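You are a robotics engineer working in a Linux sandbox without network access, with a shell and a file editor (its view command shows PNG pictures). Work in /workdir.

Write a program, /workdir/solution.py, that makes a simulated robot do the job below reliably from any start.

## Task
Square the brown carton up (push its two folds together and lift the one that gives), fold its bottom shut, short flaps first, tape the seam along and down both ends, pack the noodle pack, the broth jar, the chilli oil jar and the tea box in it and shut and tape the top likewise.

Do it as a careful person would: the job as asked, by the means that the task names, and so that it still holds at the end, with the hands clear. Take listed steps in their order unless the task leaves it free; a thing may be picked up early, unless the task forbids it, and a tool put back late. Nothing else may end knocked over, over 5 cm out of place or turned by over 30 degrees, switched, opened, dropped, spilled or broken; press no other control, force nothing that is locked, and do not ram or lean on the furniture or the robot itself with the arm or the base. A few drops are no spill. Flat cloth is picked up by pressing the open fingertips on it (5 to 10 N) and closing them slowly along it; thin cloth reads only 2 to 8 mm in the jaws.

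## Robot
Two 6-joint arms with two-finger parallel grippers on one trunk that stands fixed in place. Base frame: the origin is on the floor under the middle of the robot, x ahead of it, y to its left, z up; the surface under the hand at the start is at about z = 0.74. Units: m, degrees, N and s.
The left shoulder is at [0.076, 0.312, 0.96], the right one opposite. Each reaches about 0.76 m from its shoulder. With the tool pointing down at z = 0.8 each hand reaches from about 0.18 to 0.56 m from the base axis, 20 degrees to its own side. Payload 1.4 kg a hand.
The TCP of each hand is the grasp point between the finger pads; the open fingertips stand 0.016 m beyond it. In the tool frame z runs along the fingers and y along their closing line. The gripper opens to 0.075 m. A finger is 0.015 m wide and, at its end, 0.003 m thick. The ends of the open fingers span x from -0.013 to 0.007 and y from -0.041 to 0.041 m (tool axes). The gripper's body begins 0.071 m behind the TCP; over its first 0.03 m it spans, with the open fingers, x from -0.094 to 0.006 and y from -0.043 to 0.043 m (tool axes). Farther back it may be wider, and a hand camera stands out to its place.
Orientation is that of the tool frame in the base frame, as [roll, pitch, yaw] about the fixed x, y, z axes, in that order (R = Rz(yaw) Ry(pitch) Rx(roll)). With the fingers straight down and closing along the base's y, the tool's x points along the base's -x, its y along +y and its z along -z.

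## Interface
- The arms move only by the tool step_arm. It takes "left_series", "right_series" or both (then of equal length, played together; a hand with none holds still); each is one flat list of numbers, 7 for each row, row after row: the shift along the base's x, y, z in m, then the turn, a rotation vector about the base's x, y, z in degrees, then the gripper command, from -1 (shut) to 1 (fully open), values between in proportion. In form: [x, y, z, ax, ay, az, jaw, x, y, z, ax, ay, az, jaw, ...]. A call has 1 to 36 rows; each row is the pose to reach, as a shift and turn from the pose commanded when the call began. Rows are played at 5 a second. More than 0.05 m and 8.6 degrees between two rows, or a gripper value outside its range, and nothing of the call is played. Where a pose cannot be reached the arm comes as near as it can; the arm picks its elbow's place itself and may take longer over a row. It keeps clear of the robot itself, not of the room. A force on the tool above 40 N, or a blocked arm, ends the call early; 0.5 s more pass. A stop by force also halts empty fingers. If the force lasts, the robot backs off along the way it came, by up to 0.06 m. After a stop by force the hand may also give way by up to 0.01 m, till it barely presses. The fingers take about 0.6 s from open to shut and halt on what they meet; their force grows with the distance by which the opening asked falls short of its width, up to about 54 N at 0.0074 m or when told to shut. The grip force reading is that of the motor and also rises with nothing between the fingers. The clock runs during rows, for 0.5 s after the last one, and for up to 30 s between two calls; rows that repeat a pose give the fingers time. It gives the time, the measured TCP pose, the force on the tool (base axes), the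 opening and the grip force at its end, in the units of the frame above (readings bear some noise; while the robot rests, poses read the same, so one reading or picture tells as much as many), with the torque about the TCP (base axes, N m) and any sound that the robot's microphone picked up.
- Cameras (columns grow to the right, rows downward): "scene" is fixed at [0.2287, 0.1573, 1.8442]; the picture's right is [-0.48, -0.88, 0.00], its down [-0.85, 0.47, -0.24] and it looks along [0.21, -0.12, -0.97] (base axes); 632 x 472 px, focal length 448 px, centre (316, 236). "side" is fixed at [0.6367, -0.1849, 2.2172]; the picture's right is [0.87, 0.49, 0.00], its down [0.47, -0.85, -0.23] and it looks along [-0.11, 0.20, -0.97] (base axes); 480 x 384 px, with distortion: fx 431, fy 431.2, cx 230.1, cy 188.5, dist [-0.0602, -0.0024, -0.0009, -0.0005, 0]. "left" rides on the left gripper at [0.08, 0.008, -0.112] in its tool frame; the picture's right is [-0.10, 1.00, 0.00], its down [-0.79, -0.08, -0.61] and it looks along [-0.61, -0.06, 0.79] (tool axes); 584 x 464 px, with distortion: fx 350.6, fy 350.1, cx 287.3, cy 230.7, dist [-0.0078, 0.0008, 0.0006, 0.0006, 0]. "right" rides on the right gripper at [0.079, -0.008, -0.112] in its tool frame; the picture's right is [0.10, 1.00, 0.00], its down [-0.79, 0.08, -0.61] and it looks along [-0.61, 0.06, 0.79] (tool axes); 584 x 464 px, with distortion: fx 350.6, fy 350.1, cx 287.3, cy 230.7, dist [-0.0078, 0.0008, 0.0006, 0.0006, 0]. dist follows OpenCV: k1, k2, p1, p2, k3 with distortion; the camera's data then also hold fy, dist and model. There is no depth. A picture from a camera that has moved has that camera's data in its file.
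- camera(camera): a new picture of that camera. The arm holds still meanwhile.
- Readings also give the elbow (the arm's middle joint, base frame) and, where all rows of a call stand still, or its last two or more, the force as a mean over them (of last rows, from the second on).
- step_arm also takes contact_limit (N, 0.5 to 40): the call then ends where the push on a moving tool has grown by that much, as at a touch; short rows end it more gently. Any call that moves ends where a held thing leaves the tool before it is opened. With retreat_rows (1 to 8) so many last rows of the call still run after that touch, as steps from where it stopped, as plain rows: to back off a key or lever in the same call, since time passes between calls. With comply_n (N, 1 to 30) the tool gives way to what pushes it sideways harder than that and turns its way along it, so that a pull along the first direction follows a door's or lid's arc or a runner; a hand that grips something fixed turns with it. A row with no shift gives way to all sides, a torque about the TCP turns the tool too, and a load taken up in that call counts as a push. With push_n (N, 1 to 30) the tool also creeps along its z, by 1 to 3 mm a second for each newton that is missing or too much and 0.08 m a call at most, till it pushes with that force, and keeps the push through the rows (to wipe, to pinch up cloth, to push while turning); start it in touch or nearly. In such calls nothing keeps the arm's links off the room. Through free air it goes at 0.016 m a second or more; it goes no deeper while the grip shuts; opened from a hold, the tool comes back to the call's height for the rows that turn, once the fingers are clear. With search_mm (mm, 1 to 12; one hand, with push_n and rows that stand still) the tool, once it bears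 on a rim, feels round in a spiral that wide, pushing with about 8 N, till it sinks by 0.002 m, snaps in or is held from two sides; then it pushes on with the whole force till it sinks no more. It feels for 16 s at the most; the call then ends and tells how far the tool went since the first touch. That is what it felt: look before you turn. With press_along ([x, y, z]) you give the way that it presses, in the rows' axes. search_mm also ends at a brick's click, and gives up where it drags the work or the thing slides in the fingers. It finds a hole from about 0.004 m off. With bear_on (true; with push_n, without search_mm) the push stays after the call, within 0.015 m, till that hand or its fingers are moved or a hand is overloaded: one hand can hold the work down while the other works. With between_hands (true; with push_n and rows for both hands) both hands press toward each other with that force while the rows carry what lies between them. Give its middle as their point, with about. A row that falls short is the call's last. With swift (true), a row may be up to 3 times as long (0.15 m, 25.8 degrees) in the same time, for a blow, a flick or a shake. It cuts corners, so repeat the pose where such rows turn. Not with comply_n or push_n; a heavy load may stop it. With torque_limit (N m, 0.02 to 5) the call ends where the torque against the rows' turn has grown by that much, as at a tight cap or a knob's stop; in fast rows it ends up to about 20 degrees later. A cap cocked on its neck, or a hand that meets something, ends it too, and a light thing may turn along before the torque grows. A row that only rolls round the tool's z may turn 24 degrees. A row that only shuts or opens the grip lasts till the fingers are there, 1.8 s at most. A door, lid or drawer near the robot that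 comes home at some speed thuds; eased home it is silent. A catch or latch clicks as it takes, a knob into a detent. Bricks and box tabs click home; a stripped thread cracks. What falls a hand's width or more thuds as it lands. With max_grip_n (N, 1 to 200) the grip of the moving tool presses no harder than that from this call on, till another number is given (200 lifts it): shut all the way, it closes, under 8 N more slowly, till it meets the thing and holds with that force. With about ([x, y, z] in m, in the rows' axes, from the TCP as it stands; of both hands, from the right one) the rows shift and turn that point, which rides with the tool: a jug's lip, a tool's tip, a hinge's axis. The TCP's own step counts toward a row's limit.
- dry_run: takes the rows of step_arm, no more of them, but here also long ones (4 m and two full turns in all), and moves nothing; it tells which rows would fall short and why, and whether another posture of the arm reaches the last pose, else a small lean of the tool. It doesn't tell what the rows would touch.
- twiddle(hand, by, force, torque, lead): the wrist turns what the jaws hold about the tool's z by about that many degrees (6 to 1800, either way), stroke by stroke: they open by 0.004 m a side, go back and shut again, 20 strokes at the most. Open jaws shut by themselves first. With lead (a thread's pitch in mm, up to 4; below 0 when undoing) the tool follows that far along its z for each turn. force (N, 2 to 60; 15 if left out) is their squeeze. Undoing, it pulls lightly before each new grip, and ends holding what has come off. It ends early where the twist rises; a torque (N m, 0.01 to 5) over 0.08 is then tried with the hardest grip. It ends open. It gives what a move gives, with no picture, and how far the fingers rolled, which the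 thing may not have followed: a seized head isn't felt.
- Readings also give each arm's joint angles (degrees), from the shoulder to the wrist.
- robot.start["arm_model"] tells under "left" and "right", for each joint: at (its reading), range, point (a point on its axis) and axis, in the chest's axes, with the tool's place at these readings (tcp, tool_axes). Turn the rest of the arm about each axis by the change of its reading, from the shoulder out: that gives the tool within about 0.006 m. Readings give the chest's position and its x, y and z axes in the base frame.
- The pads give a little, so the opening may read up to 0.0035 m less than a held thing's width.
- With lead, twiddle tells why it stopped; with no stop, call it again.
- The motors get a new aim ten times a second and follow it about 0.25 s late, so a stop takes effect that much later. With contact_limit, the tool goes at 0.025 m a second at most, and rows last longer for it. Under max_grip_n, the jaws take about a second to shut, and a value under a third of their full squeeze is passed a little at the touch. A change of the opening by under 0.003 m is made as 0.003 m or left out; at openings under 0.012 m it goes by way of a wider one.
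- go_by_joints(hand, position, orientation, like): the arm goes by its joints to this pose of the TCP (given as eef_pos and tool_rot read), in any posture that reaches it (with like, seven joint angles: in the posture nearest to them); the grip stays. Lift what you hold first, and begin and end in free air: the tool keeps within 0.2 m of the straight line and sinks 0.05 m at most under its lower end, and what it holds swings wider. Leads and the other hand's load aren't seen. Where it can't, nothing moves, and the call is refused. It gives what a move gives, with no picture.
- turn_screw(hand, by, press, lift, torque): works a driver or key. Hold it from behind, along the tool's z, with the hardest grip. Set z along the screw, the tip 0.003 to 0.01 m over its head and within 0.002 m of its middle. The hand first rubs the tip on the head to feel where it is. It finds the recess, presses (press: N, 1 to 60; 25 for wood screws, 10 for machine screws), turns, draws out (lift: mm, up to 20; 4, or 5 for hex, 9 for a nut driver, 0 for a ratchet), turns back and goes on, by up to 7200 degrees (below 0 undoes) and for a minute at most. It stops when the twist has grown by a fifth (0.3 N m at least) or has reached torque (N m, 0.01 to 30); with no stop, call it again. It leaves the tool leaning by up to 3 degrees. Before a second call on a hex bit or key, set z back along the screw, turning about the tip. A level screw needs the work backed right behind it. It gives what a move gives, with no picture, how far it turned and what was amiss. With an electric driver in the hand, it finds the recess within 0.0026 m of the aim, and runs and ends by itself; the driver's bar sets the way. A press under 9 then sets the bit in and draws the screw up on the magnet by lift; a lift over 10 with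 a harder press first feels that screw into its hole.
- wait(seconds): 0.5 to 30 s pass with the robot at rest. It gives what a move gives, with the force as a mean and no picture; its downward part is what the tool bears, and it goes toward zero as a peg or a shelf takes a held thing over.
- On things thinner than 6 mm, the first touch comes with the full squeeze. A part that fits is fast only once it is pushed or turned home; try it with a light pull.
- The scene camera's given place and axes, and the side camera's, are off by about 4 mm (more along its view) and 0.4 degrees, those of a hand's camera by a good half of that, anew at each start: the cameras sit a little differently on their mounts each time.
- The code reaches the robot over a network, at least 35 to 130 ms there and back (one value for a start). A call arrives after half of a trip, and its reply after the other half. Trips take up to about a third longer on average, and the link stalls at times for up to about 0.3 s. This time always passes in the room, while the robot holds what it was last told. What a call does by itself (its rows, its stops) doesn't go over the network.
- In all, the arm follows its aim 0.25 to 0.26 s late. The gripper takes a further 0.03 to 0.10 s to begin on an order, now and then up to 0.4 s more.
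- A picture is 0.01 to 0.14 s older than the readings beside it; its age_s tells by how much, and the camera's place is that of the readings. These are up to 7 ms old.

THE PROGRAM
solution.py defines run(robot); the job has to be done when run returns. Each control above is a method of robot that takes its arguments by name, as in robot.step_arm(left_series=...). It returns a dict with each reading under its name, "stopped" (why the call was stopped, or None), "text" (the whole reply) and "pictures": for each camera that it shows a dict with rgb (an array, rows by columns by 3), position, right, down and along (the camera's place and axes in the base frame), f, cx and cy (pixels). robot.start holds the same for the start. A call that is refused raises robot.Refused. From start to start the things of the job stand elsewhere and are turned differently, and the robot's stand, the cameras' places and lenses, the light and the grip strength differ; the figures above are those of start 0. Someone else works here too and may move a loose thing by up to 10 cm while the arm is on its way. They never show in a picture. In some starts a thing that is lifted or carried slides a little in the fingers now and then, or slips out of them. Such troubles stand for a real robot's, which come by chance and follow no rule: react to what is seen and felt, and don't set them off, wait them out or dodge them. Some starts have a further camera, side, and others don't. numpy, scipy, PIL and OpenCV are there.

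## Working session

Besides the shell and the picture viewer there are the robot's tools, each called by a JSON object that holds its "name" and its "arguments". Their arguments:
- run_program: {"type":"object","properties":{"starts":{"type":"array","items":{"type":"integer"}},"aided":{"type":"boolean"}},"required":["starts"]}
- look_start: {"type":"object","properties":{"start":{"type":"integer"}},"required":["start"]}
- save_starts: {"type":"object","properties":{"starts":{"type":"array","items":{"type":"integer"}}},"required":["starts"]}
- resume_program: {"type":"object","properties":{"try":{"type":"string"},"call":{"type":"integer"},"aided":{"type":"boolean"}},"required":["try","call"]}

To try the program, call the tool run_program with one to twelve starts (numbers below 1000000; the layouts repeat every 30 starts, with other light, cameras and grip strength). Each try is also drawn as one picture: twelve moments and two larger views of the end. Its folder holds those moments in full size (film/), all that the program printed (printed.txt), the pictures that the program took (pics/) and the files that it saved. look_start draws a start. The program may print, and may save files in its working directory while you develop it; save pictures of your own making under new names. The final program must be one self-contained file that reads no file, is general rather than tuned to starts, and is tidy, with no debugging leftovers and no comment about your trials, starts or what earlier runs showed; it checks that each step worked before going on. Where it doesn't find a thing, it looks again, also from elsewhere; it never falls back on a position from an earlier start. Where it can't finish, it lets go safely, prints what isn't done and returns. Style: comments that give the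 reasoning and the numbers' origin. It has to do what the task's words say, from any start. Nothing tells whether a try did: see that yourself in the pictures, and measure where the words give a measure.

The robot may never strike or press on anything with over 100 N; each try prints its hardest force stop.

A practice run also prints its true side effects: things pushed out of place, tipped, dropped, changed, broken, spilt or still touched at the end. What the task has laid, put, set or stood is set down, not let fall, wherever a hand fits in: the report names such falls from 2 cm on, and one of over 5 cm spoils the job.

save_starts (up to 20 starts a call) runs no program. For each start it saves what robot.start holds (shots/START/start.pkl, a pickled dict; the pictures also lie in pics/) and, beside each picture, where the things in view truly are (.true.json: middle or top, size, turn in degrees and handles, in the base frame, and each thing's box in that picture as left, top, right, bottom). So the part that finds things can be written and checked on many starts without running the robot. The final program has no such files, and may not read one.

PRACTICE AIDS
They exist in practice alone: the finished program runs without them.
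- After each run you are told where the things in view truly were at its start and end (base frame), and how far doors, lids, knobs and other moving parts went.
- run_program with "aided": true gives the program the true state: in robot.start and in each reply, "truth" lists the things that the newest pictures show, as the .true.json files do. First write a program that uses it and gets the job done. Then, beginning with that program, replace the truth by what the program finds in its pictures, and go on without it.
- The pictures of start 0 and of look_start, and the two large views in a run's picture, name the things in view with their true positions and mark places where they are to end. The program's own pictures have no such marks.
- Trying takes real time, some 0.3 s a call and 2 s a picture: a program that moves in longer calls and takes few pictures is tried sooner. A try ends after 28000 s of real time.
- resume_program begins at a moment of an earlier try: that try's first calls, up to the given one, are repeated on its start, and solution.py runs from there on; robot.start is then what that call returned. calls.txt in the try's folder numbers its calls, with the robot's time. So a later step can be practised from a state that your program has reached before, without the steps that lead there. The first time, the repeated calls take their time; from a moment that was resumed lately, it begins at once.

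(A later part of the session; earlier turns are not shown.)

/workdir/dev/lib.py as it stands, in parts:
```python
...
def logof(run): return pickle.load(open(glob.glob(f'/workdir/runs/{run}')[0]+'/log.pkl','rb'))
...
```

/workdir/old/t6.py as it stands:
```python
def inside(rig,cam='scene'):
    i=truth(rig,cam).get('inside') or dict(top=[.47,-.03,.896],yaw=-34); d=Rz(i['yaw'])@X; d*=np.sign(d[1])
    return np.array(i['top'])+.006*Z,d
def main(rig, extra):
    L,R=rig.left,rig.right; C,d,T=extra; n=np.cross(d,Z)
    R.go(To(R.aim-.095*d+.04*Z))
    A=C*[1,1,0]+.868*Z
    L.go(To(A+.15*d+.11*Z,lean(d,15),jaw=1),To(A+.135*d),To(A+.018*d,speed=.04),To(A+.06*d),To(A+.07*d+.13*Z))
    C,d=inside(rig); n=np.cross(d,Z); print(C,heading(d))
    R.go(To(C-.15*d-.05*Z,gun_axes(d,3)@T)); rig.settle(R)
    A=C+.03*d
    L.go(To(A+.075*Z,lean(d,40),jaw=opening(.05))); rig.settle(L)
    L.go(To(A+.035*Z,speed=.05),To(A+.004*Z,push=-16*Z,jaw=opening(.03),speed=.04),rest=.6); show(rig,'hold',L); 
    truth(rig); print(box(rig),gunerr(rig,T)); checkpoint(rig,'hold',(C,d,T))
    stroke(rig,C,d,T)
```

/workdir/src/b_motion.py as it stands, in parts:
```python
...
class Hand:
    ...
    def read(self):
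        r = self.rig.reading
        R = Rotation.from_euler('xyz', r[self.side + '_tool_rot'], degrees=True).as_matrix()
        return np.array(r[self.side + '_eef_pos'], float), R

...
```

```bash
cd /workdir; cat src/e_plan.py; python3 - <<'E'
exec(open('/workdir/dev/lib.py').read())
for n,name,k,e in logof('062_start0'):
    for t in e.get('truth',[]):
        if 'gun' in t['name']: print(t); raise SystemExit
E
cat dev/lib.py; cat dev/t7.py | head -40
```

```text
# ---------------------------------------------------------------- keeping clear


class Solid:
    """A convex obstacle."""

    def __init__(self, corners):
        self.planes = np.unique(np.round(ConvexHull(corners).equations, 6), axis=0)
        self.low, self.high = corners.min(0), corners.max(0)

    def gap(self, points, radii):
        return float(((points @ self.planes[:, :3].T + self.planes[:, 3]).max(1) - radii).min())


# The robot's own stand, pole and shoulders, which it refuses to come near.
STAND = [Solid(part) for part in (block((-0.3, 0.17), (-0.45, 0.45), (0.6, 0.865)), drum(-0.04, 0, (0.8, 2), 0.09),
                                  drum(0.06, 0.3, (0.8, 1.02), 0.13), drum(0.06, -0.3, (0.8, 1.02), 0.13))]
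HAND_DOTS = {}


def body(hand, q, width):
    """Balls that cover the arm from the elbow on, the hand, and what it holds."""
    step = int(round(width / 0.005))
    if step not in HAND_DOTS:
        HAND_DOTS[step] = dots(gripper(step * 0.005), 0.02)
    points = HAND_DOTS[step]
    if hand.held:
        points = np.vstack([points, placed([hand.held.dots], *hand.held.grip)[0]])
    p, R = hand.pose(q)
    centres, radii = limbs(hand.side, q + hand.error[:6])
    return np.vstack([centres[6:], p + points @ R.T]), np.r_[radii[6:], np.zeros(len(points))]


class Room:
    """What one arm has to keep clear of."""

    # From things and from the other arm; and from the table enough to pass over a packet or a
    # jar, in case someone has moved one.
    MARGIN = vec(0.02, 0.05, 0.085)

    def __init__(self, hand, parts, other, sides, back):
        # Beyond the things stands the leaflet, leaning back, and there may be walls at the sides.
        bounds = [np.vstack([block((back, 1.5), (-1, 1), (TABLE,)), block((back + 0.12, 1.5), (-1, 1), (1.04,))]),
                  block((-1, 2), (-2, sides[0] + 0.015), (0, 2)), block((-1, 2), (sides[1] - 0.015, 2), (0, 2))]
        self.hand, self.solids = hand, STAND + [Solid(p) for p in bounds + parts]
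        self.margin = np.r_[np.full(len(self.solids), self.MARGIN[0]), self.MARGIN[1],
                            0.03 if hand.held else self.MARGIN[2]]                  # a load goes low
        self.other = None if other is None else body(other, other.q, other.width)

    def all_gaps(self, q, width):
        """Clearances from each solid, from the other arm and from the table, up to 0.1 m."""
        points, radii = body(self.hand, q, width)
        low, high = points.min(0) - 0.1, points.max(0) + 0.1
        things = [s.gap(points, radii) if (s.low < high).all() and (s.high > low).all() else 0.1 for s in self.solids]
        arm = 0.1
        if self.other and abs(np.median(self.other[0][:, 1]) - np.median(points[:, 1])) < 0.6:
            arm = (cdist(points[::2], self.other[0][::2]) - radii[::2, None] - self.other[1][::2]).min()
        return np.minimum(np.r_[things, arm, (points[:, 2] - radii).min() - TABLE], 0.1)

    def gaps(self, q, width):
        """Clearances from the nearest solid, from the other arm and from the table."""
        gaps = self.all_gaps(q, width)
        return np.r_[gaps[:-2].min(), gaps[-2:]]

    def clear(self, route, width, care):
        """Whether swinging through a list of joint angles keeps a share of the margins.

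        The ends may be nearer than that to something, if the route leads away from it.
        """
        legs = [np.linspace(a, b, int(stride(a, b) / 0.025) + 2)[1:] for a, b in zip(route, route[1:])]
        steps = np.vstack([route[0], *legs])
        gone = np.r_[0, np.cumsum([stride(a, b) for a, b in zip(steps, steps[1:])])]
        first, last = self.all_gaps(route[0], width), self.all_gaps(route[-1], width)
        for k in sorted(range(1, len(steps) - 1), key=lambda k: k % 4):
            need = np.minimum.reduce([care * self.margin, first + 0.1 * care * gone[k],
                                      last + 0.1 * care * (gone[-1] - gone[k])])
            if (self.all_gaps(steps[k], width) < need - 0.004).any():
                return False
        return True

    def route(self, start, goal, width):
        """The shortest clear route by way of poses above, behind or beside its ends, or None."""
        hand = self.hand

        def ways_out(q):
            p, R = hand.pose(q)
            shifts = [0.06 * Z, 0.13 * Z, 0.22 * Z, -0.07 * R[:, 2], 0.1 * (Z - R[:, 2]),
                      0.08 * (Z + hand.sign * Y), 0.08 * (Z - X), 0.16 * Z + 0.1 * (hand.sign * Y - X)]
            found = [hand.solve(p + shift, R) for shift in shifts]
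            # Where the tool cannot keep its direction, the shoulder alone lifts it.
            found += [q - vec(0, 15, 0, 0, 0, 0), q - vec(0, 25, 10, 0, 0, 0)]
            return [[]] + [[w] for w in found if slack(w) > 3]
        routes = [[start] + out + middle + into + [goal] for out in ways_out(start)
                  for middle in ([], [resting(hand)]) for into in ways_out(goal)]
        routes.sort(key=lambda r: sum(stride(a, b) + 0.03 for a, b in zip(r, r[1:])))
        return next((r[1:] for care in (1, 0.5) for r in routes if self.clear(r, width, care)), None)


def stride(a, b):
    """About how far the hand goes between two sets of joint angles (each with its lever in m)."""
    return norm(np.radians(b - a) * vec(0.4, 0.4, 0.35, 0.25, 0.18, 0.12))


def resting(hand):
    """Joint angles with the hand raised and aside, out of the cameras' way."""
    return ik(hand.side, vec(0.3, 0.39 * hand.sign, 1.03), Rz(20 * hand.sign) @ Ry(-10) @ DOWN)


def viewpoints(room, target, distances, count, rng):
    """Joint angles, clear of everything, from which the hand's camera sees a point from above."""
    hand, found = room.hand, []
    # The fingers leave the view free from 4 to 37 degrees off their own direction.
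    sight = tool(vec(-sind(22), 0, cosd(22)), X)
    for _ in range(60 * count):
        ray = unit(np.r_[rng.normal(size=2) * 0.6, -1])
        R = tool(ray, rng.normal(size=3)) @ sight.T
        q = hand.solve(target - rng.uniform(*distances) * ray - R @ vec(0.08, 0, -0.112), R)
        if ray[2] < -0.6 and slack(q) > 8 and (room.gaps(q, hand.width) >= Room.MARGIN + 0.01).all():
            found.append(q)
            if len(found) == count:
                break
    return found


{'name': 'red tape gun', 'centre': [0.588, -0.437, 0.769], 'size': [0.307, 0.125, 0.058], 'yaw': -8.0, 'tilt': 0, 'foot_top_z': [0.74, 0.798], 'handles': [[0.493, -0.442, 0.769]]}
import glob,pickle,json,sys,time
for _f in sorted(glob.glob('/workdir/src/[a-z]_*.py')): exec(compile(open(_f).read(),_f,'exec'))
np.set_printoptions(precision=3, suppress=True, linewidth=200)
class Fake:
    def __init__(s,start): s.start=start
def shot(s):
    d=pickle.load(open(f'/workdir/shots/{s}/start.pkl','rb')); T={}
    for f in glob.glob(f'/workdir/shots/{s}/pics/*.true.json'):
        for t in json.load(open(f))['things']: T[t['name']]=t
    return d,T
def draw(v,rgb,things=(),k=1,reach=.004):
    im=cv2.resize((255*(rgb[:,:,::-1]/255.)**.7).astype(np.uint8),None,fx=k,fy=k,interpolation=cv2.INTER_CUBIC); h=cv2.resize(v.hidden,None,fx=k,fy=k,interpolation=0)>0; im[h]=im[h]*.7+(70,0,0)
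    for t in things:
        for p in v.outline(t)[1]: cv2.circle(im,tuple(np.round((p+.5)*k-.5).astype(int).tolist()),1,(0,255,0),-1)
        for p in v.match(t,t.state,reach)[1]: im[int((p[1]+.5)*k),int((p[0]+.5)*k)]=(0,0,255)
    return im
def sheet(ims,c,name='m'):
    H=max(i.shape[0] for i in ims);W=max(i.shape[1] for i in ims)
    ims=[np.pad(i,((0,H-i.shape[0]),(0,W-i.shape[1]),(0,0))) for i in ims]
    while len(ims)%c: ims.append(ims[0]*0)
    cv2.imwrite(f'/workdir/dev/img/{name}.png',np.vstack([np.hstack(ims[i:i+c]) for i in range(0,len(ims),c)]))
_d=open('/workdir/src/dev.py').read(); exec(_d[_d.index('def freeze'):_d.index('def checkpoint')])
def logof(run): return pickle.load(open(glob.glob(f'/workdir/runs/{run}')[0]+'/log.pkl','rb'))
def ckof(run,name):
    n,b,x=pickle.load(open(f'/workdir/runs/{run}/ck_{name}.pkl','rb')); return thaw(Fake({}),b)
def replay(run,n,cal=None):
    """scene as it was when picture n was taken, the view, the rgb and the truth"""
    e=[e for k,name,a,e in logof(run) if k==n][0]; f=glob.glob(f'/workdir/runs/{run}/c{n:04d}_*.jpg')[0]; name=f.split('_')[-1][:-4]
    sc=thaw(Fake({}),e['scene']); rgb=cv2.imread(f)[:,:,::-1]
    if cal:
        for k,c in sc.cameras.items(): c.error[:]=cal.cameras[k].error; c.white=cal.cameras[k].white
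    c=sc.cameras[name]; v=View(c,sc.hands,c.joints(e['cam']) if c.hand else None).develop(rgb)
    return sc,v,rgb,{t['name']:t for t in e.get('truth',[])}
def pics(run): return [k for k,name,a,e in logof(run) if name=='camera']
def crop(v,im,t,r,K,size=230):
    r=int(v.scale(t.centre)*r); c=v.pixels(t.centre).astype(int)
    return cv2.resize(np.pad(im,((r*K,r*K),(r*K,r*K),(0,0)))[c[1]*K:(c[1]+2*r)*K,c[0]*K:(c[0]+2*r)*K],(size,size),interpolation=cv2.INTER_AREA)
exec(open('/workdir/dev/sim.py').read())
note=lambda *a:None; show=lambda *a:None; cstate=lambda:''; checkpoint=lambda *a:None
sc=ckof('055_start22','stood'); print(sc.carton.state)
_go=Rig.go
def go(self,paths,**k):
    r=_go(self,paths,**k); a,b=[body(h,h.q,h.width) for h in self.hands]
    g=(cdist(a[0],b[0])-a[1][:,None]-b[1]).min()
    if g<.05: print('arms',round(g*1000),[f.name+str(f.lineno) for f in __import__('traceback').extract_stack() if '/src/' in f.filename][-2:])
    return r
Rig.go=go
exec(open('/workdir/exp/'+sys.argv[1]).read())
main(sc,None); report(12)
```

```bash
cd /workdir; sed -n 1,290p src/d_vision.py
```

```text
# ---------------------------------------------------------------- seeing

FIXED_SPREAD = vec(5, 5, 8, 0.4, 0.4, 0.4)      # a fixed camera's error, in mm and degrees
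NAMES = list(COLOUR)


def frame_of(picture):
    axes = np.column_stack([picture['right'], picture['down'], picture['along']])
    u, _, v = np.linalg.svd(axes)
    return np.array(picture['position'], float), u @ v


class Camera:
    """A camera with its lens, its colour cast and the error of its given place."""

    def __init__(self, name, picture, hand):
        self.name, self.hand, self.white = name, hand, None
        self.size = picture['rgb'].shape[1::-1]
        self.focal = vec(picture['f'], picture.get('fy', picture['f']))
        self.middle = vec(picture['cx'], picture['cy'])
        self.dist = picture.get('dist', np.zeros(5))
        self.place, self.axes = frame_of(picture)
        if hand:
            p, R = hand.read
            self.place, self.axes = R.T @ (self.place - p), R.T @ self.axes
        self.error = hand.error if hand else np.zeros(6)
        self.spread = ARM_SPREAD if hand else FIXED_SPREAD

    def pose(self, q, error=None):
        """The camera's true place and axes; q are the joint angles of the arm that it rides on."""
        error = self.error if error is None else error
        if not self.hand:
            return self.place + error[:3] / 1000, turn(error[3:]) @ self.axes
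        p, R = true_pose(self.hand.side, q, error, self.hand.load)
        return p + R @ (self.place + error[12:15] / 1000), R @ turn(error[15:18]) @ self.axes

    def joints(self, picture):
        """The joint angles at which a hand camera's picture was taken."""
        place, axes = frame_of(picture)
        R = axes @ self.axes.T
        return ik(self.hand.side, place - R @ self.place, R)


class View:
    """What a camera sees from where it is, or would see: without a picture it has no colours."""

    def __init__(self, camera, arms, q=None):
        self.camera, self.colour, self.names = camera, None, None
        self.q = camera.hand.measured if camera.hand and q is None else q
        self.eye, self.axes = camera.pose(self.q)
        self.robot = np.zeros(camera.size[::-1], np.uint8)
        for hand in arms:
            own = hand is camera.hand
            q = self.q if own else hand.measured
            p, R = hand.pose(q)
            parts = gripper(hand.width)[:6 if own else None]
            if hand.held:
                parts += placed(hand.held.shape, *hand.held.grip)
            # An arm not yet calibrated is up to 2 cm from where it is thought to be.
            margin = 0.002 if own else 0.006 if hand.error.any() else 0.02
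            self.paint(self.robot, placed(parts, p, R), margin)
            for centre, radius in zip(*limbs(hand.side, q + hand.error[:6])):
                depth = (centre - self.eye) @ self.axes[:, 2]
                if depth > max(0.06, 0.55 * norm(centre - self.eye)):
                    size = camera.focal[0] * (radius + margin) * norm(centre - self.eye) / depth ** 2
                    cv2.circle(self.robot, tuple(self.pixels(centre).astype(int).tolist()), int(size), 1, -1)
        self.hidden = self.robot

    def pixels(self, points, pose=None):
        eye, axes = pose or (self.eye, self.axes)
        d = (points - eye) @ axes
        depth = np.maximum(d[..., 2], 0.02)
        x, y = d[..., 0] / depth, d[..., 1] / depth
        k1, k2, p1, p2, k3 = self.camera.dist
        r = np.minimum(x * x + y * y, 2)
        gain = 1 + r * (k1 + r * (k2 + r * k3))
        bent = np.stack([x * gain + 2 * p1 * x * y + p2 * (r + 2 * x * x),
                         y * gain + p1 * (r + 2 * y * y) + 2 * p2 * x * y], -1)
        return np.clip(bent * self.camera.focal + self.camera.middle, -9999, 9999)

    def inside(self, pixels, border=0):
        return ((pixels >= border) & (pixels <= np.array(self.camera.size) - 1 - border)).all(-1)

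    def shows(self, point):
        at = self.pixels(point)
        ahead = (point - self.eye) @ self.axes[:, 2] > 0.1
        return bool(ahead and self.inside(at, 3) and not self.robot[int(at[1]), int(at[0])])

    def worth(self, thing, state=None):
        """Grows with the share of a thing's outline that is in view, and with its nearness."""
        return self.outline(thing, state)[2] * np.sqrt(self.scale(thing.pose(state)[0]))

    def scale(self, point):
        """Pixels for each m at a point."""
        return self.camera.focal[0] / max(0.05, (point - self.eye) @ self.axes[:, 2])

    def paint(self, mask, parts, margin):
        for part in parts:
            part = part[(part - self.eye) @ self.axes[:, 2] > 0.03]
            if len(part) > 2:
                hull = cv2.convexHull(self.pixels(part).astype(np.int32))
                cv2.fillConvexPoly(mask, hull, 1)
                cv2.polylines(mask, [hull], True, 1, max(1, int(2 * margin * self.scale(part.mean(0)))))

    def hide(self, parts):
        """Leave out, besides the robot, where other things are: they hide or mimic an outline."""
        self.hidden = self.robot.copy()
        self.paint(self.hidden, parts, 0.004)

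    def develop(self, rgb):
        """Turn the picture into colours against the table, and name each pixel's colour."""
        logs = np.log(cv2.GaussianBlur(rgb.astype(np.float32), (0, 0), 0.7) + 2)
        colour = np.dstack([logs[..., 0] - logs[..., 1], logs[..., 1] - logs[..., 2], logs.mean(2)])
        white = self.camera.white
        if white is None:
            at = self.pixels(block(np.linspace(0.26, 0.7, 60), np.linspace(-0.5, 0.5, 130), (TABLE,)))
            columns, rows = at[self.inside(at)].astype(int).T
            table = colour[rows, columns][self.hidden[rows, columns] == 0]
            if len(table) < 300:
                table = colour.reshape(-1, 3)
            else:
                # The table is the bluer part of what is there, for card is brown.
                table = table[table[:, 0] + table[:, 1] <= np.percentile(table[:, 0] + table[:, 1], 30) + 0.12]
                self.camera.white = np.median(table, 0)
            white = np.median(table, 0)
        self.colour = (colour - white).astype(np.float32)
        # Shade changes brightness far more than hue, so brightness counts a third.
        shades = np.float32([shade for _, shade in SHADES])
        weighted = shades * np.float32([1, 1, 0.09])
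        nearest = (self.colour @ weighted.T - (shades * weighted).sum(1) / 2).argmax(2)
        self.names = np.uint8([NAMES.index(name) for name, _ in SHADES])[nearest]
        return self

    def outline(self, thing, state=None):
        """Points of the thing's outline in view, as (corner, corner, share between, normal, part)."""
        parts = thing.parts(state)
        filled = np.zeros(2 * np.array(self.robot.shape), np.uint8)
        rows, first, step = [], 0, max(2.5, 0.005 * self.scale(parts[0].mean(0)))
        for k, part in enumerate(parts):
            at = self.pixels(part)
            hull = cv2.convexHull(at.astype(np.float32), returnPoints=False)[:, 0]
            cv2.fillConvexPoly(filled, np.round(at[hull] * 32 + 8).astype(np.int32), 1, shift=4)
            left = step / 2
            for i, j in zip(hull, np.roll(hull, -1)) if thing.colours[k] else ():
                d = at[j] - at[i]
                length = min(norm(d), 1000) + 1e-9
                rows += [(first + i, first + j, t / length, d[1] / length, -d[0] / length, k)
                         for t in np.arange(left, length, step)]
                left = (left - length) % step
            first += len(part)
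        rows = np.array(rows).reshape(-1, 6)
        at = self.pixels(self.points(rows, np.vstack(parts)))
        outer = np.ones(len(rows), bool)
        for distance in (1.2, 4):
            near = np.clip(np.round((at + distance * rows[:, 3:5]) * 2 + 0.5).astype(int), 0,
                           np.array(filled.shape[::-1]) - 1)
            outer &= filled[near[:, 1], near[:, 0]] == 0
        inside = self.inside(at, 5)
        total = (outer | ~inside).sum()
        rows, at = rows[outer & inside], at[outer & inside]
        free = self.hidden[at[:, 1].astype(int), at[:, 0].astype(int)] == 0
        return rows[free], at[free], free.sum() / max(total, 1)

    @staticmethod
    def points(rows, corners):
        share = rows[:, 2:3]
        return corners[rows[:, 0].astype(int)] * (1 - share) + corners[rows[:, 1].astype(int)] * share

    def match(self, thing, state, reach):
        """Outline points with the edges, where the thing's colour ends, within reach (m) of them."""
        rows, at, _ = self.outline(thing, state)
        if not len(rows):
            return rows, at, 0
        reach = int(np.clip(reach * self.scale(thing.pose(state)[0]), 3, 40))
        along = np.arange(-reach - 4, reach + 4.1, 0.5)
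        line = (at[:, None] + along[None, :, None] * rows[:, None, 3:5]).astype(np.float32)
        colour = cv2.remap(self.colour, line[..., 0], line[..., 1], cv2.INTER_LINEAR,
                           borderMode=cv2.BORDER_REPLICATE)
        hidden = np.cumsum(cv2.remap(self.hidden, line[..., 0], line[..., 1], cv2.INTER_NEAREST,
                                     borderValue=1), 1)
        hue = np.array([COLOUR[thing.colours[int(k)]][:2] for k in rows[:, 5]])[:, None]
        strength = (hue ** 2).sum(2)
        own = np.where(strength > 0, (colour[..., :2] * hue).sum(2) / np.maximum(strength, 1e-6),
                       -0.3 - 1.1 * colour[..., 2])         # black has no hue, only darkness
        total = np.cumsum(np.clip(own, 0, 1), 1)
        k = np.arange(8, len(along) - 8)
        inner, outer = (total[:, k - 2] - total[:, k - 8]) / 6, (total[:, k + 8] - total[:, k + 2]) / 6
        sharpness = (2 * total[:, k] - total[:, k - 4] - total[:, k + 4]) / 4
        edge = (inner - outer > 0.25) & (outer < 0.36 * inner) & (hidden[:, k + 8] == hidden[:, k - 8])
        best = np.where(edge, sharpness - 0.3 * abs(along[k]) / reach, -9).argmax(1)
        n = np.arange(len(rows))
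        # The mean over the step tells where it is, to a fraction of a pixel.
        mean = (total[n, k[best] + 4] - total[n, k[best] - 4]) / 8
        share = np.clip((mean - outer[n, best]) / np.maximum((inner - outer)[n, best], 0.1), 0, 1)
        found = at + (along[k[best]] + 0.25 + 4 * (share - 0.5))[:, None] * rows[:, 3:5]
        clear = hidden[:, len(along) // 2 + 8] == hidden[:, len(along) // 2 - 8]
        return rows[edge[n, best]], found[edge[n, best]], (clear | edge[n, best]).sum()

    def laid(self, grid, height):
        """The pixels' colour names on a level plane, and where that plane can be seen."""
        points = np.dstack([grid, np.full(grid.shape[:2], height)])
        at = self.pixels(points).astype(np.float32)
        names, hidden = (cv2.remap(m, at[..., 0], at[..., 1], cv2.INTER_NEAREST, borderValue=1)
                         for m in (self.names, self.hidden))
        return names, np.float32((hidden == 0) & ((points - self.eye) @ self.axes[:, 2] > 0.05))

    def misses(self, match, corners, pose=None):
        """Pixels from matched outline points to their edges."""
        rows, found, _ = match
        return ((self.pixels(self.points(rows, corners), pose) - found) * rows[:, 3:5]).sum(1)


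CELL = 0.004
WORKSPACE = ((0.2, 0.86), (-0.64, 0.64))        # what the arms can reach of the table
BARE = [NAMES.index('table'), NAMES.index('glare')]


def cells(x, y):
    return np.stack(np.meshgrid(np.arange(*x, CELL), np.arange(*y, CELL), indexing='ij'), -1)


def blobs(thing, views, count):
    """The places on the table that show a patch of the thing's colours of about its size."""
    grid = cells(*WORKSPACE)
    wanted = [NAMES.index(c) for c in thing.colours if c and c != 'black']
    own, seen = 0, 0
    for view in views:
        names, free = view.laid(grid, TABLE + thing.height / 2)
        own, seen = own + np.isin(names, wanted) * free, seen + free
    share, size = np.float32(own / np.maximum(seen, 1)), thing.size[0] / 4 / CELL
    patch = cv2.GaussianBlur(share, (0, 0), size) - cv2.GaussianBlur(share, (0, 0), 2.5 * size)
    for _ in range(count):
        k = np.unravel_index(patch.argmax(), patch.shape)
        if patch[k] < 0.02:
            return
        yield grid[k]
        patch[np.linalg.norm(grid - grid[k], axis=2) < thing.size[0] / 2 + 0.02] = 0


def stencils(view, thing, state, height):
    """The thing as a view sees it, cast on a level plane: a mask for each colour, and a rim."""
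    parts = thing.parts(state)
    cast = [(p - view.eye) * (height - view.eye[2]) / np.minimum(p[:, 2:] - view.eye[2], -0.02) for p in parts]
    cast = [(view.eye[:2] + c[:, :2] - state[:2] / 1000) / CELL for c in cast]
    half = min(int(max(abs(c).max() for c in cast)) + 6, 110)
    painted = np.zeros((2 * half + 1,) * 2, np.uint8)
    for k in np.argsort([p[:, 2].max() for p in parts]):
        hull = cv2.convexHull(np.round((cast[k][:, ::-1] + half) * 16).astype(np.int32))
        colour = thing.colours[k]
        cv2.fillConvexPoly(painted, hull, NAMES.index(colour) if colour else 99, shift=4)
    whole = np.uint8(painted > 0)
    rim = cv2.dilate(whole, np.ones((11, 11))) - cv2.dilate(whole, np.ones((5, 5)))
    return {int(n): np.float32(painted == n) for n in np.unique(painted) if 0 < n < 99}, np.float32(rim)


def search(thing, views, state, within, yaws):
    """How well (up to 1) the thing's colours match at best near a state, and the state there.

    Each view is laid on the level plane through the thing's middle, where a shift of the thing is
    a shift of its image. Its colours count for it inside its outline, and around it all but the
    bare table counts against it.
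    """
    centre, _ = thing.pose(state)
    span = within + thing.size[0] + 0.03
    grid = cells(*[(c - span, c + span) for c in centre[:2]])
    near = np.linalg.norm(grid - centre[:2], axis=2) <= within
    maps = [view.laid(grid, centre[2]) for view in views]

    def summed(image, mask):
        return cv2.filter2D(np.float32(image), -1, mask, borderType=cv2.BORDER_CONSTANT)
    best = (-1.0, state)
    for yaw in yaws:
        trial = np.r_[state[:2], yaw, state[3:]]
        score, seen = 0, 0
        for view, (names, free) in zip(views, maps):
            masks, rim = stencils(view, thing, trial, centre[2])
            area = sum(m.sum() for m in masks.values()) + 1e-6
            for n, mask in masks.items():
                worth = np.where(names == n, 1, np.where(names == 0, -1, 0.3 * np.isin(names, list(masks))))
                score = score + summed(worth * free, mask) / area
                seen = seen + summed(free, mask) / area
            score = score - summed(~np.isin(names, BARE) * free, rim) / (rim.sum() + 1e-6)
        score = np.where(near, score / np.maximum(seen, 0.7), -1)
        k = np.unravel_index(score.argmax(), score.shape)
        if score[k] > best[0]:
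            best = (float(score[k]), np.r_[1000 * grid[k], trial[2:]])
    return best


def robust_fit(blocks, x, rounds=3):
```

```bash
cd /workdir; cat runs/043*/printed.txt | cut -c1-900; sed -n 290,386p src/d_vision.py
```

```text
wall -142,-2,-55 F2.1,2.0|wall -140,-1,-55 F3.2,2.0|wall -139,-2,-54 F4.1,1.7|wall -138,-1,-54 F5.5,2.0|wall -136,-1,-54 F6.0,1.8|-136,-2,-38 F5.8,2.0 R|-135,-2,-19 F5.7,2.2|-135,-2,-14 F5.5,2.1|-135,-2,-6 F5.7,1.5 R|-135,-2,-3 F5.2,1.8|-131,0,11 F5.7,0.5 R|n -132,-0,9 F5.1,-2.1|land -127,1,16 F0.9,-6.0
t -136,-7,4 F1.3,-4.5|jump -88,-1,16 F0.2,-7.5 R|box [0.485, -0.052, 0.896] -35.0 tilt 90 bbf=90 fbf=90
t -37,0,20 F0.2,-7.7 R R|t -0,-0,23 F-0.2,-8.4 R|t 29,2,24 F-1.1,-8.4 R|t 59,-1,24 F-0.3,-8.0 R|t 86,-2,24 F1.5,-6.5 R|86,-2,24 F1.5,-6.5 R
== checkpoint top call 197 t=396
e 91,-3,25 F0.7,-4.5|e 98,-3,25 F0.5,-4.8 R|e 103,-4,25 F0.7,-4.9|e 120,-0,17 F-0.8,-4.5|under 118,-4,-0 F-6.6,-0.3 R
d 119,-2,-21 F-6.2,-1.3 R|d 120,-1,-45 F-6.6,-1.4 R|phi50 116,0,-40 F-6.2,-2.2|phi44 114,1,-40 F-5.5,-1.7 SNAP|off-92,-253,76 F-1.5,-2.5
box [0.486, -0.052, 0.896] -35.0 tilt None bbf=90 fbf=90
== checkpoint cut call 211 t=419
slack 
def robust_fit(blocks, x, rounds=3):
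    """Least squares with x held toward 0; all is in units of its spread, and outliers fade out.

    Each block is a function giving misses, with the indices of x that they depend on.
    """
    for _ in range(rounds):
        information, gradient = np.eye(len(x)), x.copy()
        for misses, used in blocks:
            r = misses(x)
            J = np.column_stack([(misses(x + 1e-3 * step) - r) / 1e-3 for step in np.eye(len(x))[used]])
            # Neighbouring outline points err alike, so four of them count as one.
            weight = 0.25 / (1 + r ** 2)
            information[np.ix_(used, used)] += J.T @ (weight[:, None] * J)
            gradient[used] += J.T @ (weight * r)
        covariance = np.linalg.inv(information)
        x = x - covariance @ gradient
    return x, covariance


class Fit:
    """A thing's state fitted to the edges in some views, and how far to trust it."""

    def __init__(self, thing, views, state, spread, reaches=(0.016, 0.008, 0.004, 0.003)):
        free = np.flatnonzero(spread)
        # What calibration leaves shifts a whole picture: 2 pixels on a hand, half of one if fixed.
        drift = np.repeat([2.0 if v.camera.hand else 0.5 for v in views], 2)
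        x = np.zeros(len(free) + len(drift))

        def changed(x):
            new = state.copy()
            new[free] += x[:len(free)] * spread[free]
            return new

        def misses(x):
            corners = np.vstack(thing.parts(changed(x)))
            shifts = (x[len(free):] * drift).reshape(-1, 2)
            return np.concatenate([v.misses(m, corners) + m[0][:, 3:5] @ s
                                   for v, m, s in zip(views, matches, shifts)]) / noise
        for reach in reaches:
            matches = [v.match(thing, changed(x), reach) for v in views]
            noise = np.concatenate([np.full(len(m[0]), max(0.7, reach * v.scale(thing.pose(state)[0]) / 5))
                                    for v, m in zip(views, matches)])
            x, covariance = robust_fit([(misses, np.arange(len(x)))], x)
        self.state, self.matches = changed(x), matches
        self.doubt = np.zeros(len(state))
        self.doubt[free] = np.sqrt(np.diag(covariance))[:len(free)] * spread[free]
        self.count = int((abs(misses(x)) < 2).sum())
        self.support = self.count / max(1, sum(m[2] for m in matches))

    @property
    def good(self):
        """Half of the outline in view lies on edges, and that fixes the place to a few mm."""
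        return self.support > 0.5 and self.count >= 15 and self.doubt[:2].max() < 4 and self.doubt[2] < 6


def calibrate(carton, views):
    """Fit the arms' and cameras' errors so that all views agree on the flat carton.

    Gives the share of the outline that fits in each view.
    """
    cameras = list({v.camera.name: v.camera for v in views}.values())
    # The unknowns: the carton's pose, the cameras' errors, and for each view the joints' play.
    spreads = [vec(20, 20, 3)] + [c.spread for c in cameras]
    spreads += [vec(1, 1, 1, 0.2, 0.2, 0.2) * (1 if v.camera.hand else 0.01) for v in views]
    slots = np.split(np.arange(sum(map(len, spreads))), np.cumsum([len(s) for s in spreads])[:-1])
    spread, first = np.concatenate(spreads), carton.state.copy()

    def unpack(x, k):
        x, view = x * spread, views[k]
        eye, axes = view.camera.pose(view.q, x[slots[1 + cameras.index(view.camera)]])
        play = x[slots[1 + len(cameras) + k]]
        return np.r_[first[:3] + x[:3], first[3:]], (eye + play[:3] / 1000, turn(play[3:]) @ axes)

    def block_of(k, noise):
        def misses(x):
            state, pose = unpack(x, k)
            corners = placed([shape], level(state / 1000), Rz(state[2]))[0]
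            return views[k].misses(matches[k], corners, pose) / noise
        return misses, np.r_[slots[0], slots[1 + cameras.index(views[k].camera)], slots[1 + len(cameras) + k]]
    shape = np.vstack(carton.parts(np.r_[0, 0, 0, first[3:]]))
    # At first each view has the carton some cm off, so it is matched where that view sees it.
    matches = []
    for view in views:
        _, state = search(carton, [view], first, 0.07, first[2] + np.arange(-8, 9, 4))
        matches.append(Fit(carton, [view], state, np.r_[30, 30, 5, np.zeros(9)], (0.02, 0.012)).matches[0])
    x = np.zeros(len(spread))
    for noise, reach in ((30, 0), (6, 0), (2, 0.008), (1, 0.004), (0.5, 0.003), (0.5, 0.003)):
        x, _ = robust_fit([block_of(k, noise) for k in range(len(views))], x, 2)
        for k, view in enumerate(views):
            carton.state, (view.eye, view.axes) = unpack(x, k)
            if reach:
                matches[k] = view.match(carton, carton.state, reach)
    for camera, slot in zip(cameras, slots[1:]):
        camera.error[:] = (x * spread)[slot]
    return np.array([(abs(block_of(k, 1.5)[0](x)) < 1).sum() / max(1, m[2]) for k, m in enumerate(matches)])
```

```bash
cd /workdir; cat dev/sim.py; cat dev/t6.py
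```

```text
# ideal offline robot: catches planning/reach errors. usage: exec after lib; sc=ideal(ckof(...))
exec(open('/workdir/dev/lib.py').read())
CLOCK=[0]; LOW={}
def _play(self,rows,**o):
    r=dict(self.reading); CLOCK[0]+=.5+.2*len(next(iter(rows.values())))
    who=[f for f in __import__('traceback').extract_stack() if '/src/' in f.filename and 'b_motion' not in f.filename][-1]
    for h,rr in rows.items():
        k=(who.name,who.lineno,h.side[0]); LOW[k]=min(LOW.get(k,99),min(slack(x[0]) for x in rr))
        h.q,h.push,h.jaw,h.lead,h.sag,h.cmd=rr[-1]; p,R=fk(h.side,h.q)
        r[h.side+'_eef_pos']=p; r[h.side+'_tool_rot']=Rotation.from_matrix(R).as_euler('xyz',degrees=True)
        w=(h.jaw+1)*.0375; r[h.side+'_width']=max(w,WIDTH.get(h.side,0)) if h.jaw<-.9 else w
    r['stopped']=None; r['text']=''; self.reading=r; self.heard=' rip snap'; return True
WIDTH={}
Rig.play=_play; Rig.wait=lambda s,seconds:CLOCK.__setitem__(0,CLOCK[0]+seconds)
class _F: good=True; support=1
def _fol(self,t,*a,**k): f=_F(); f.state=t.state; return f
Scene.follow=_fol; Scene.locate=_fol; Scene.shoot=lambda *a,**k:None
_pick=pick
def pick(sc,h,t,pose,g):
    WIDTH[h.side]=g.width; return _pick(sc,h,t,pose,g)
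_fl=forget_load
def forget_load(h): WIDTH.pop(h.side,0); _fl(h)
_route=Room.route
def route(self,a,b,w):
    r=_route(self,a,b,w)
    if r is None: print('no route',self.hand.side,'gaps',np.round(self.gaps(a,w)*1000),np.round(self.gaps(b,w)*1000),'alone' if self.other is None else '',np.round(a),np.round(b))
    return r
Room.route=route
def report(lim=5): print('t',round(CLOCK[0]),{k:round(v) for k,v in LOW.items() if v<lim})
def why(room,q,w):
    P,r=body(room.hand,q,w); o=[]
    for i,s in enumerate(room.solids):
        g=(P@s.planes[:,:3].T+s.planes[:,3]).max(1)-r
        if g.min()<.012: k=g.argmin(); p,R=room.hand.pose(q); o.append(f"{['platform','pole','shL','shR','leaflet','wallR','wallL'][i] if i<7 else i-7}:{g.min()*1000:.0f}@{np.round(R.T@(P[k]-p)*1000).astype(int)}")
    return ' '.join(o)
def route(self,a,b,w):
    r=_route(self,a,b,w)
    if r is None and self.other is not None: print('no route',self.hand.side,'from',np.round(self.gaps(a,w)*1000),why(self,a,w),'to',np.round(self.gaps(b,w)*1000),why(self,b,w))
    return r
Room.route=route
exec(open('/workdir/dev/lib.py').read())
# offline planning over the layouts
def setup(s):
    d,T=shot(s); sc=Scene(Fake(d)); V=[View(c,sc.hands).develop(d['pictures'][c.name]['rgb']) for c in sc.cameras.values()]
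    i=T['brown carton inside']; u=Rz(i['yaw'])@X; sc.note(sc.carton,np.r_[1000*(np.array(i['top'])+.039*cross(Z,u)+.07*u)[:2],i['yaw'],sc.carton.state[3:]])
    for t in [sc.gun]+sc.goods:
        tr=T.get(t.name,T.get('red tape gun') if t is sc.gun else None)
        if tr: sc.note(t,np.r_[1000*np.array(tr['centre'][:2]),tr['yaw']])
        else:
            f=sc.discover(t,V)
            if f: sc.note(t,f.state)
            else: print('no',t.name); t.state=vec(600,-450,0); sc.note(t,t.state) if t is sc.gun else 0
    for h in sc.hands: h.q=resting(h)
    return sc
if __name__=='__main__':
  for s in map(int,sys.argv[1:]):
    t0=time.time(); sc=setup(s); area=work_area(sc); o=f'{s:2d} sides {np.round(sc.sides,2)} gun {np.round(sc.gun.state)}'
    way=lambda t:any(a.gap(placed([t.dots],*t.pose())[0],0)<-.008 for a in area)
    for _ in range(6):
        things=[t for t in [sc.gun]+sorted(sc.goods,key=lambda t:t.centre[0]) if t in sc.known and way(t)]
        if not things: break
        for t in things:
            p=plan_aside(sc,t,area)
            if p: break
        else: o+=' STUCK '+str([(t.name,np.round(t.state)) for t in things]); break
        tilt=np.degrees(np.arccos(-p[1].pose[1][2,2])); t.put(p[2][0],heading(p[2][1][:,0])); o+=f' |{t.name[:2]} t{tilt:.0f} {t.state[0]:.0f},{t.state[1]:.0f}'+(f',{t.yaw:.0f}' if t is sc.gun else '')
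    c=sc.carton; c.posture='upright'; c.state=np.r_[340,0,-90,90,90,90,90,90,0,0,0,0]
    for t in sc.goods:
        if t not in sc.known: continue
        h=hand_for(sc,t)
        if not plan_pick(sc,h,t,packing_grasps(t)):
            p=plan_staging(sc,h,t,packing_grasps(t),vec(.33,.27*h.sign),[Solid(block((.2,.5),(-.19,.19),(.6,.9)))])
            o+=f' /{t.name[:2]} '+(f't{np.degrees(np.arccos(-p[1].pose[1][2,2])):.0f} {1000*p[2][0][0]:.0f},{1000*p[2][0][1]:.0f}' if p else f'NOPICK {np.round(t.state)}')
        sc.known.remove(t)
    print(o,f'{time.time()-t0:.0f}s',flush=True)
```

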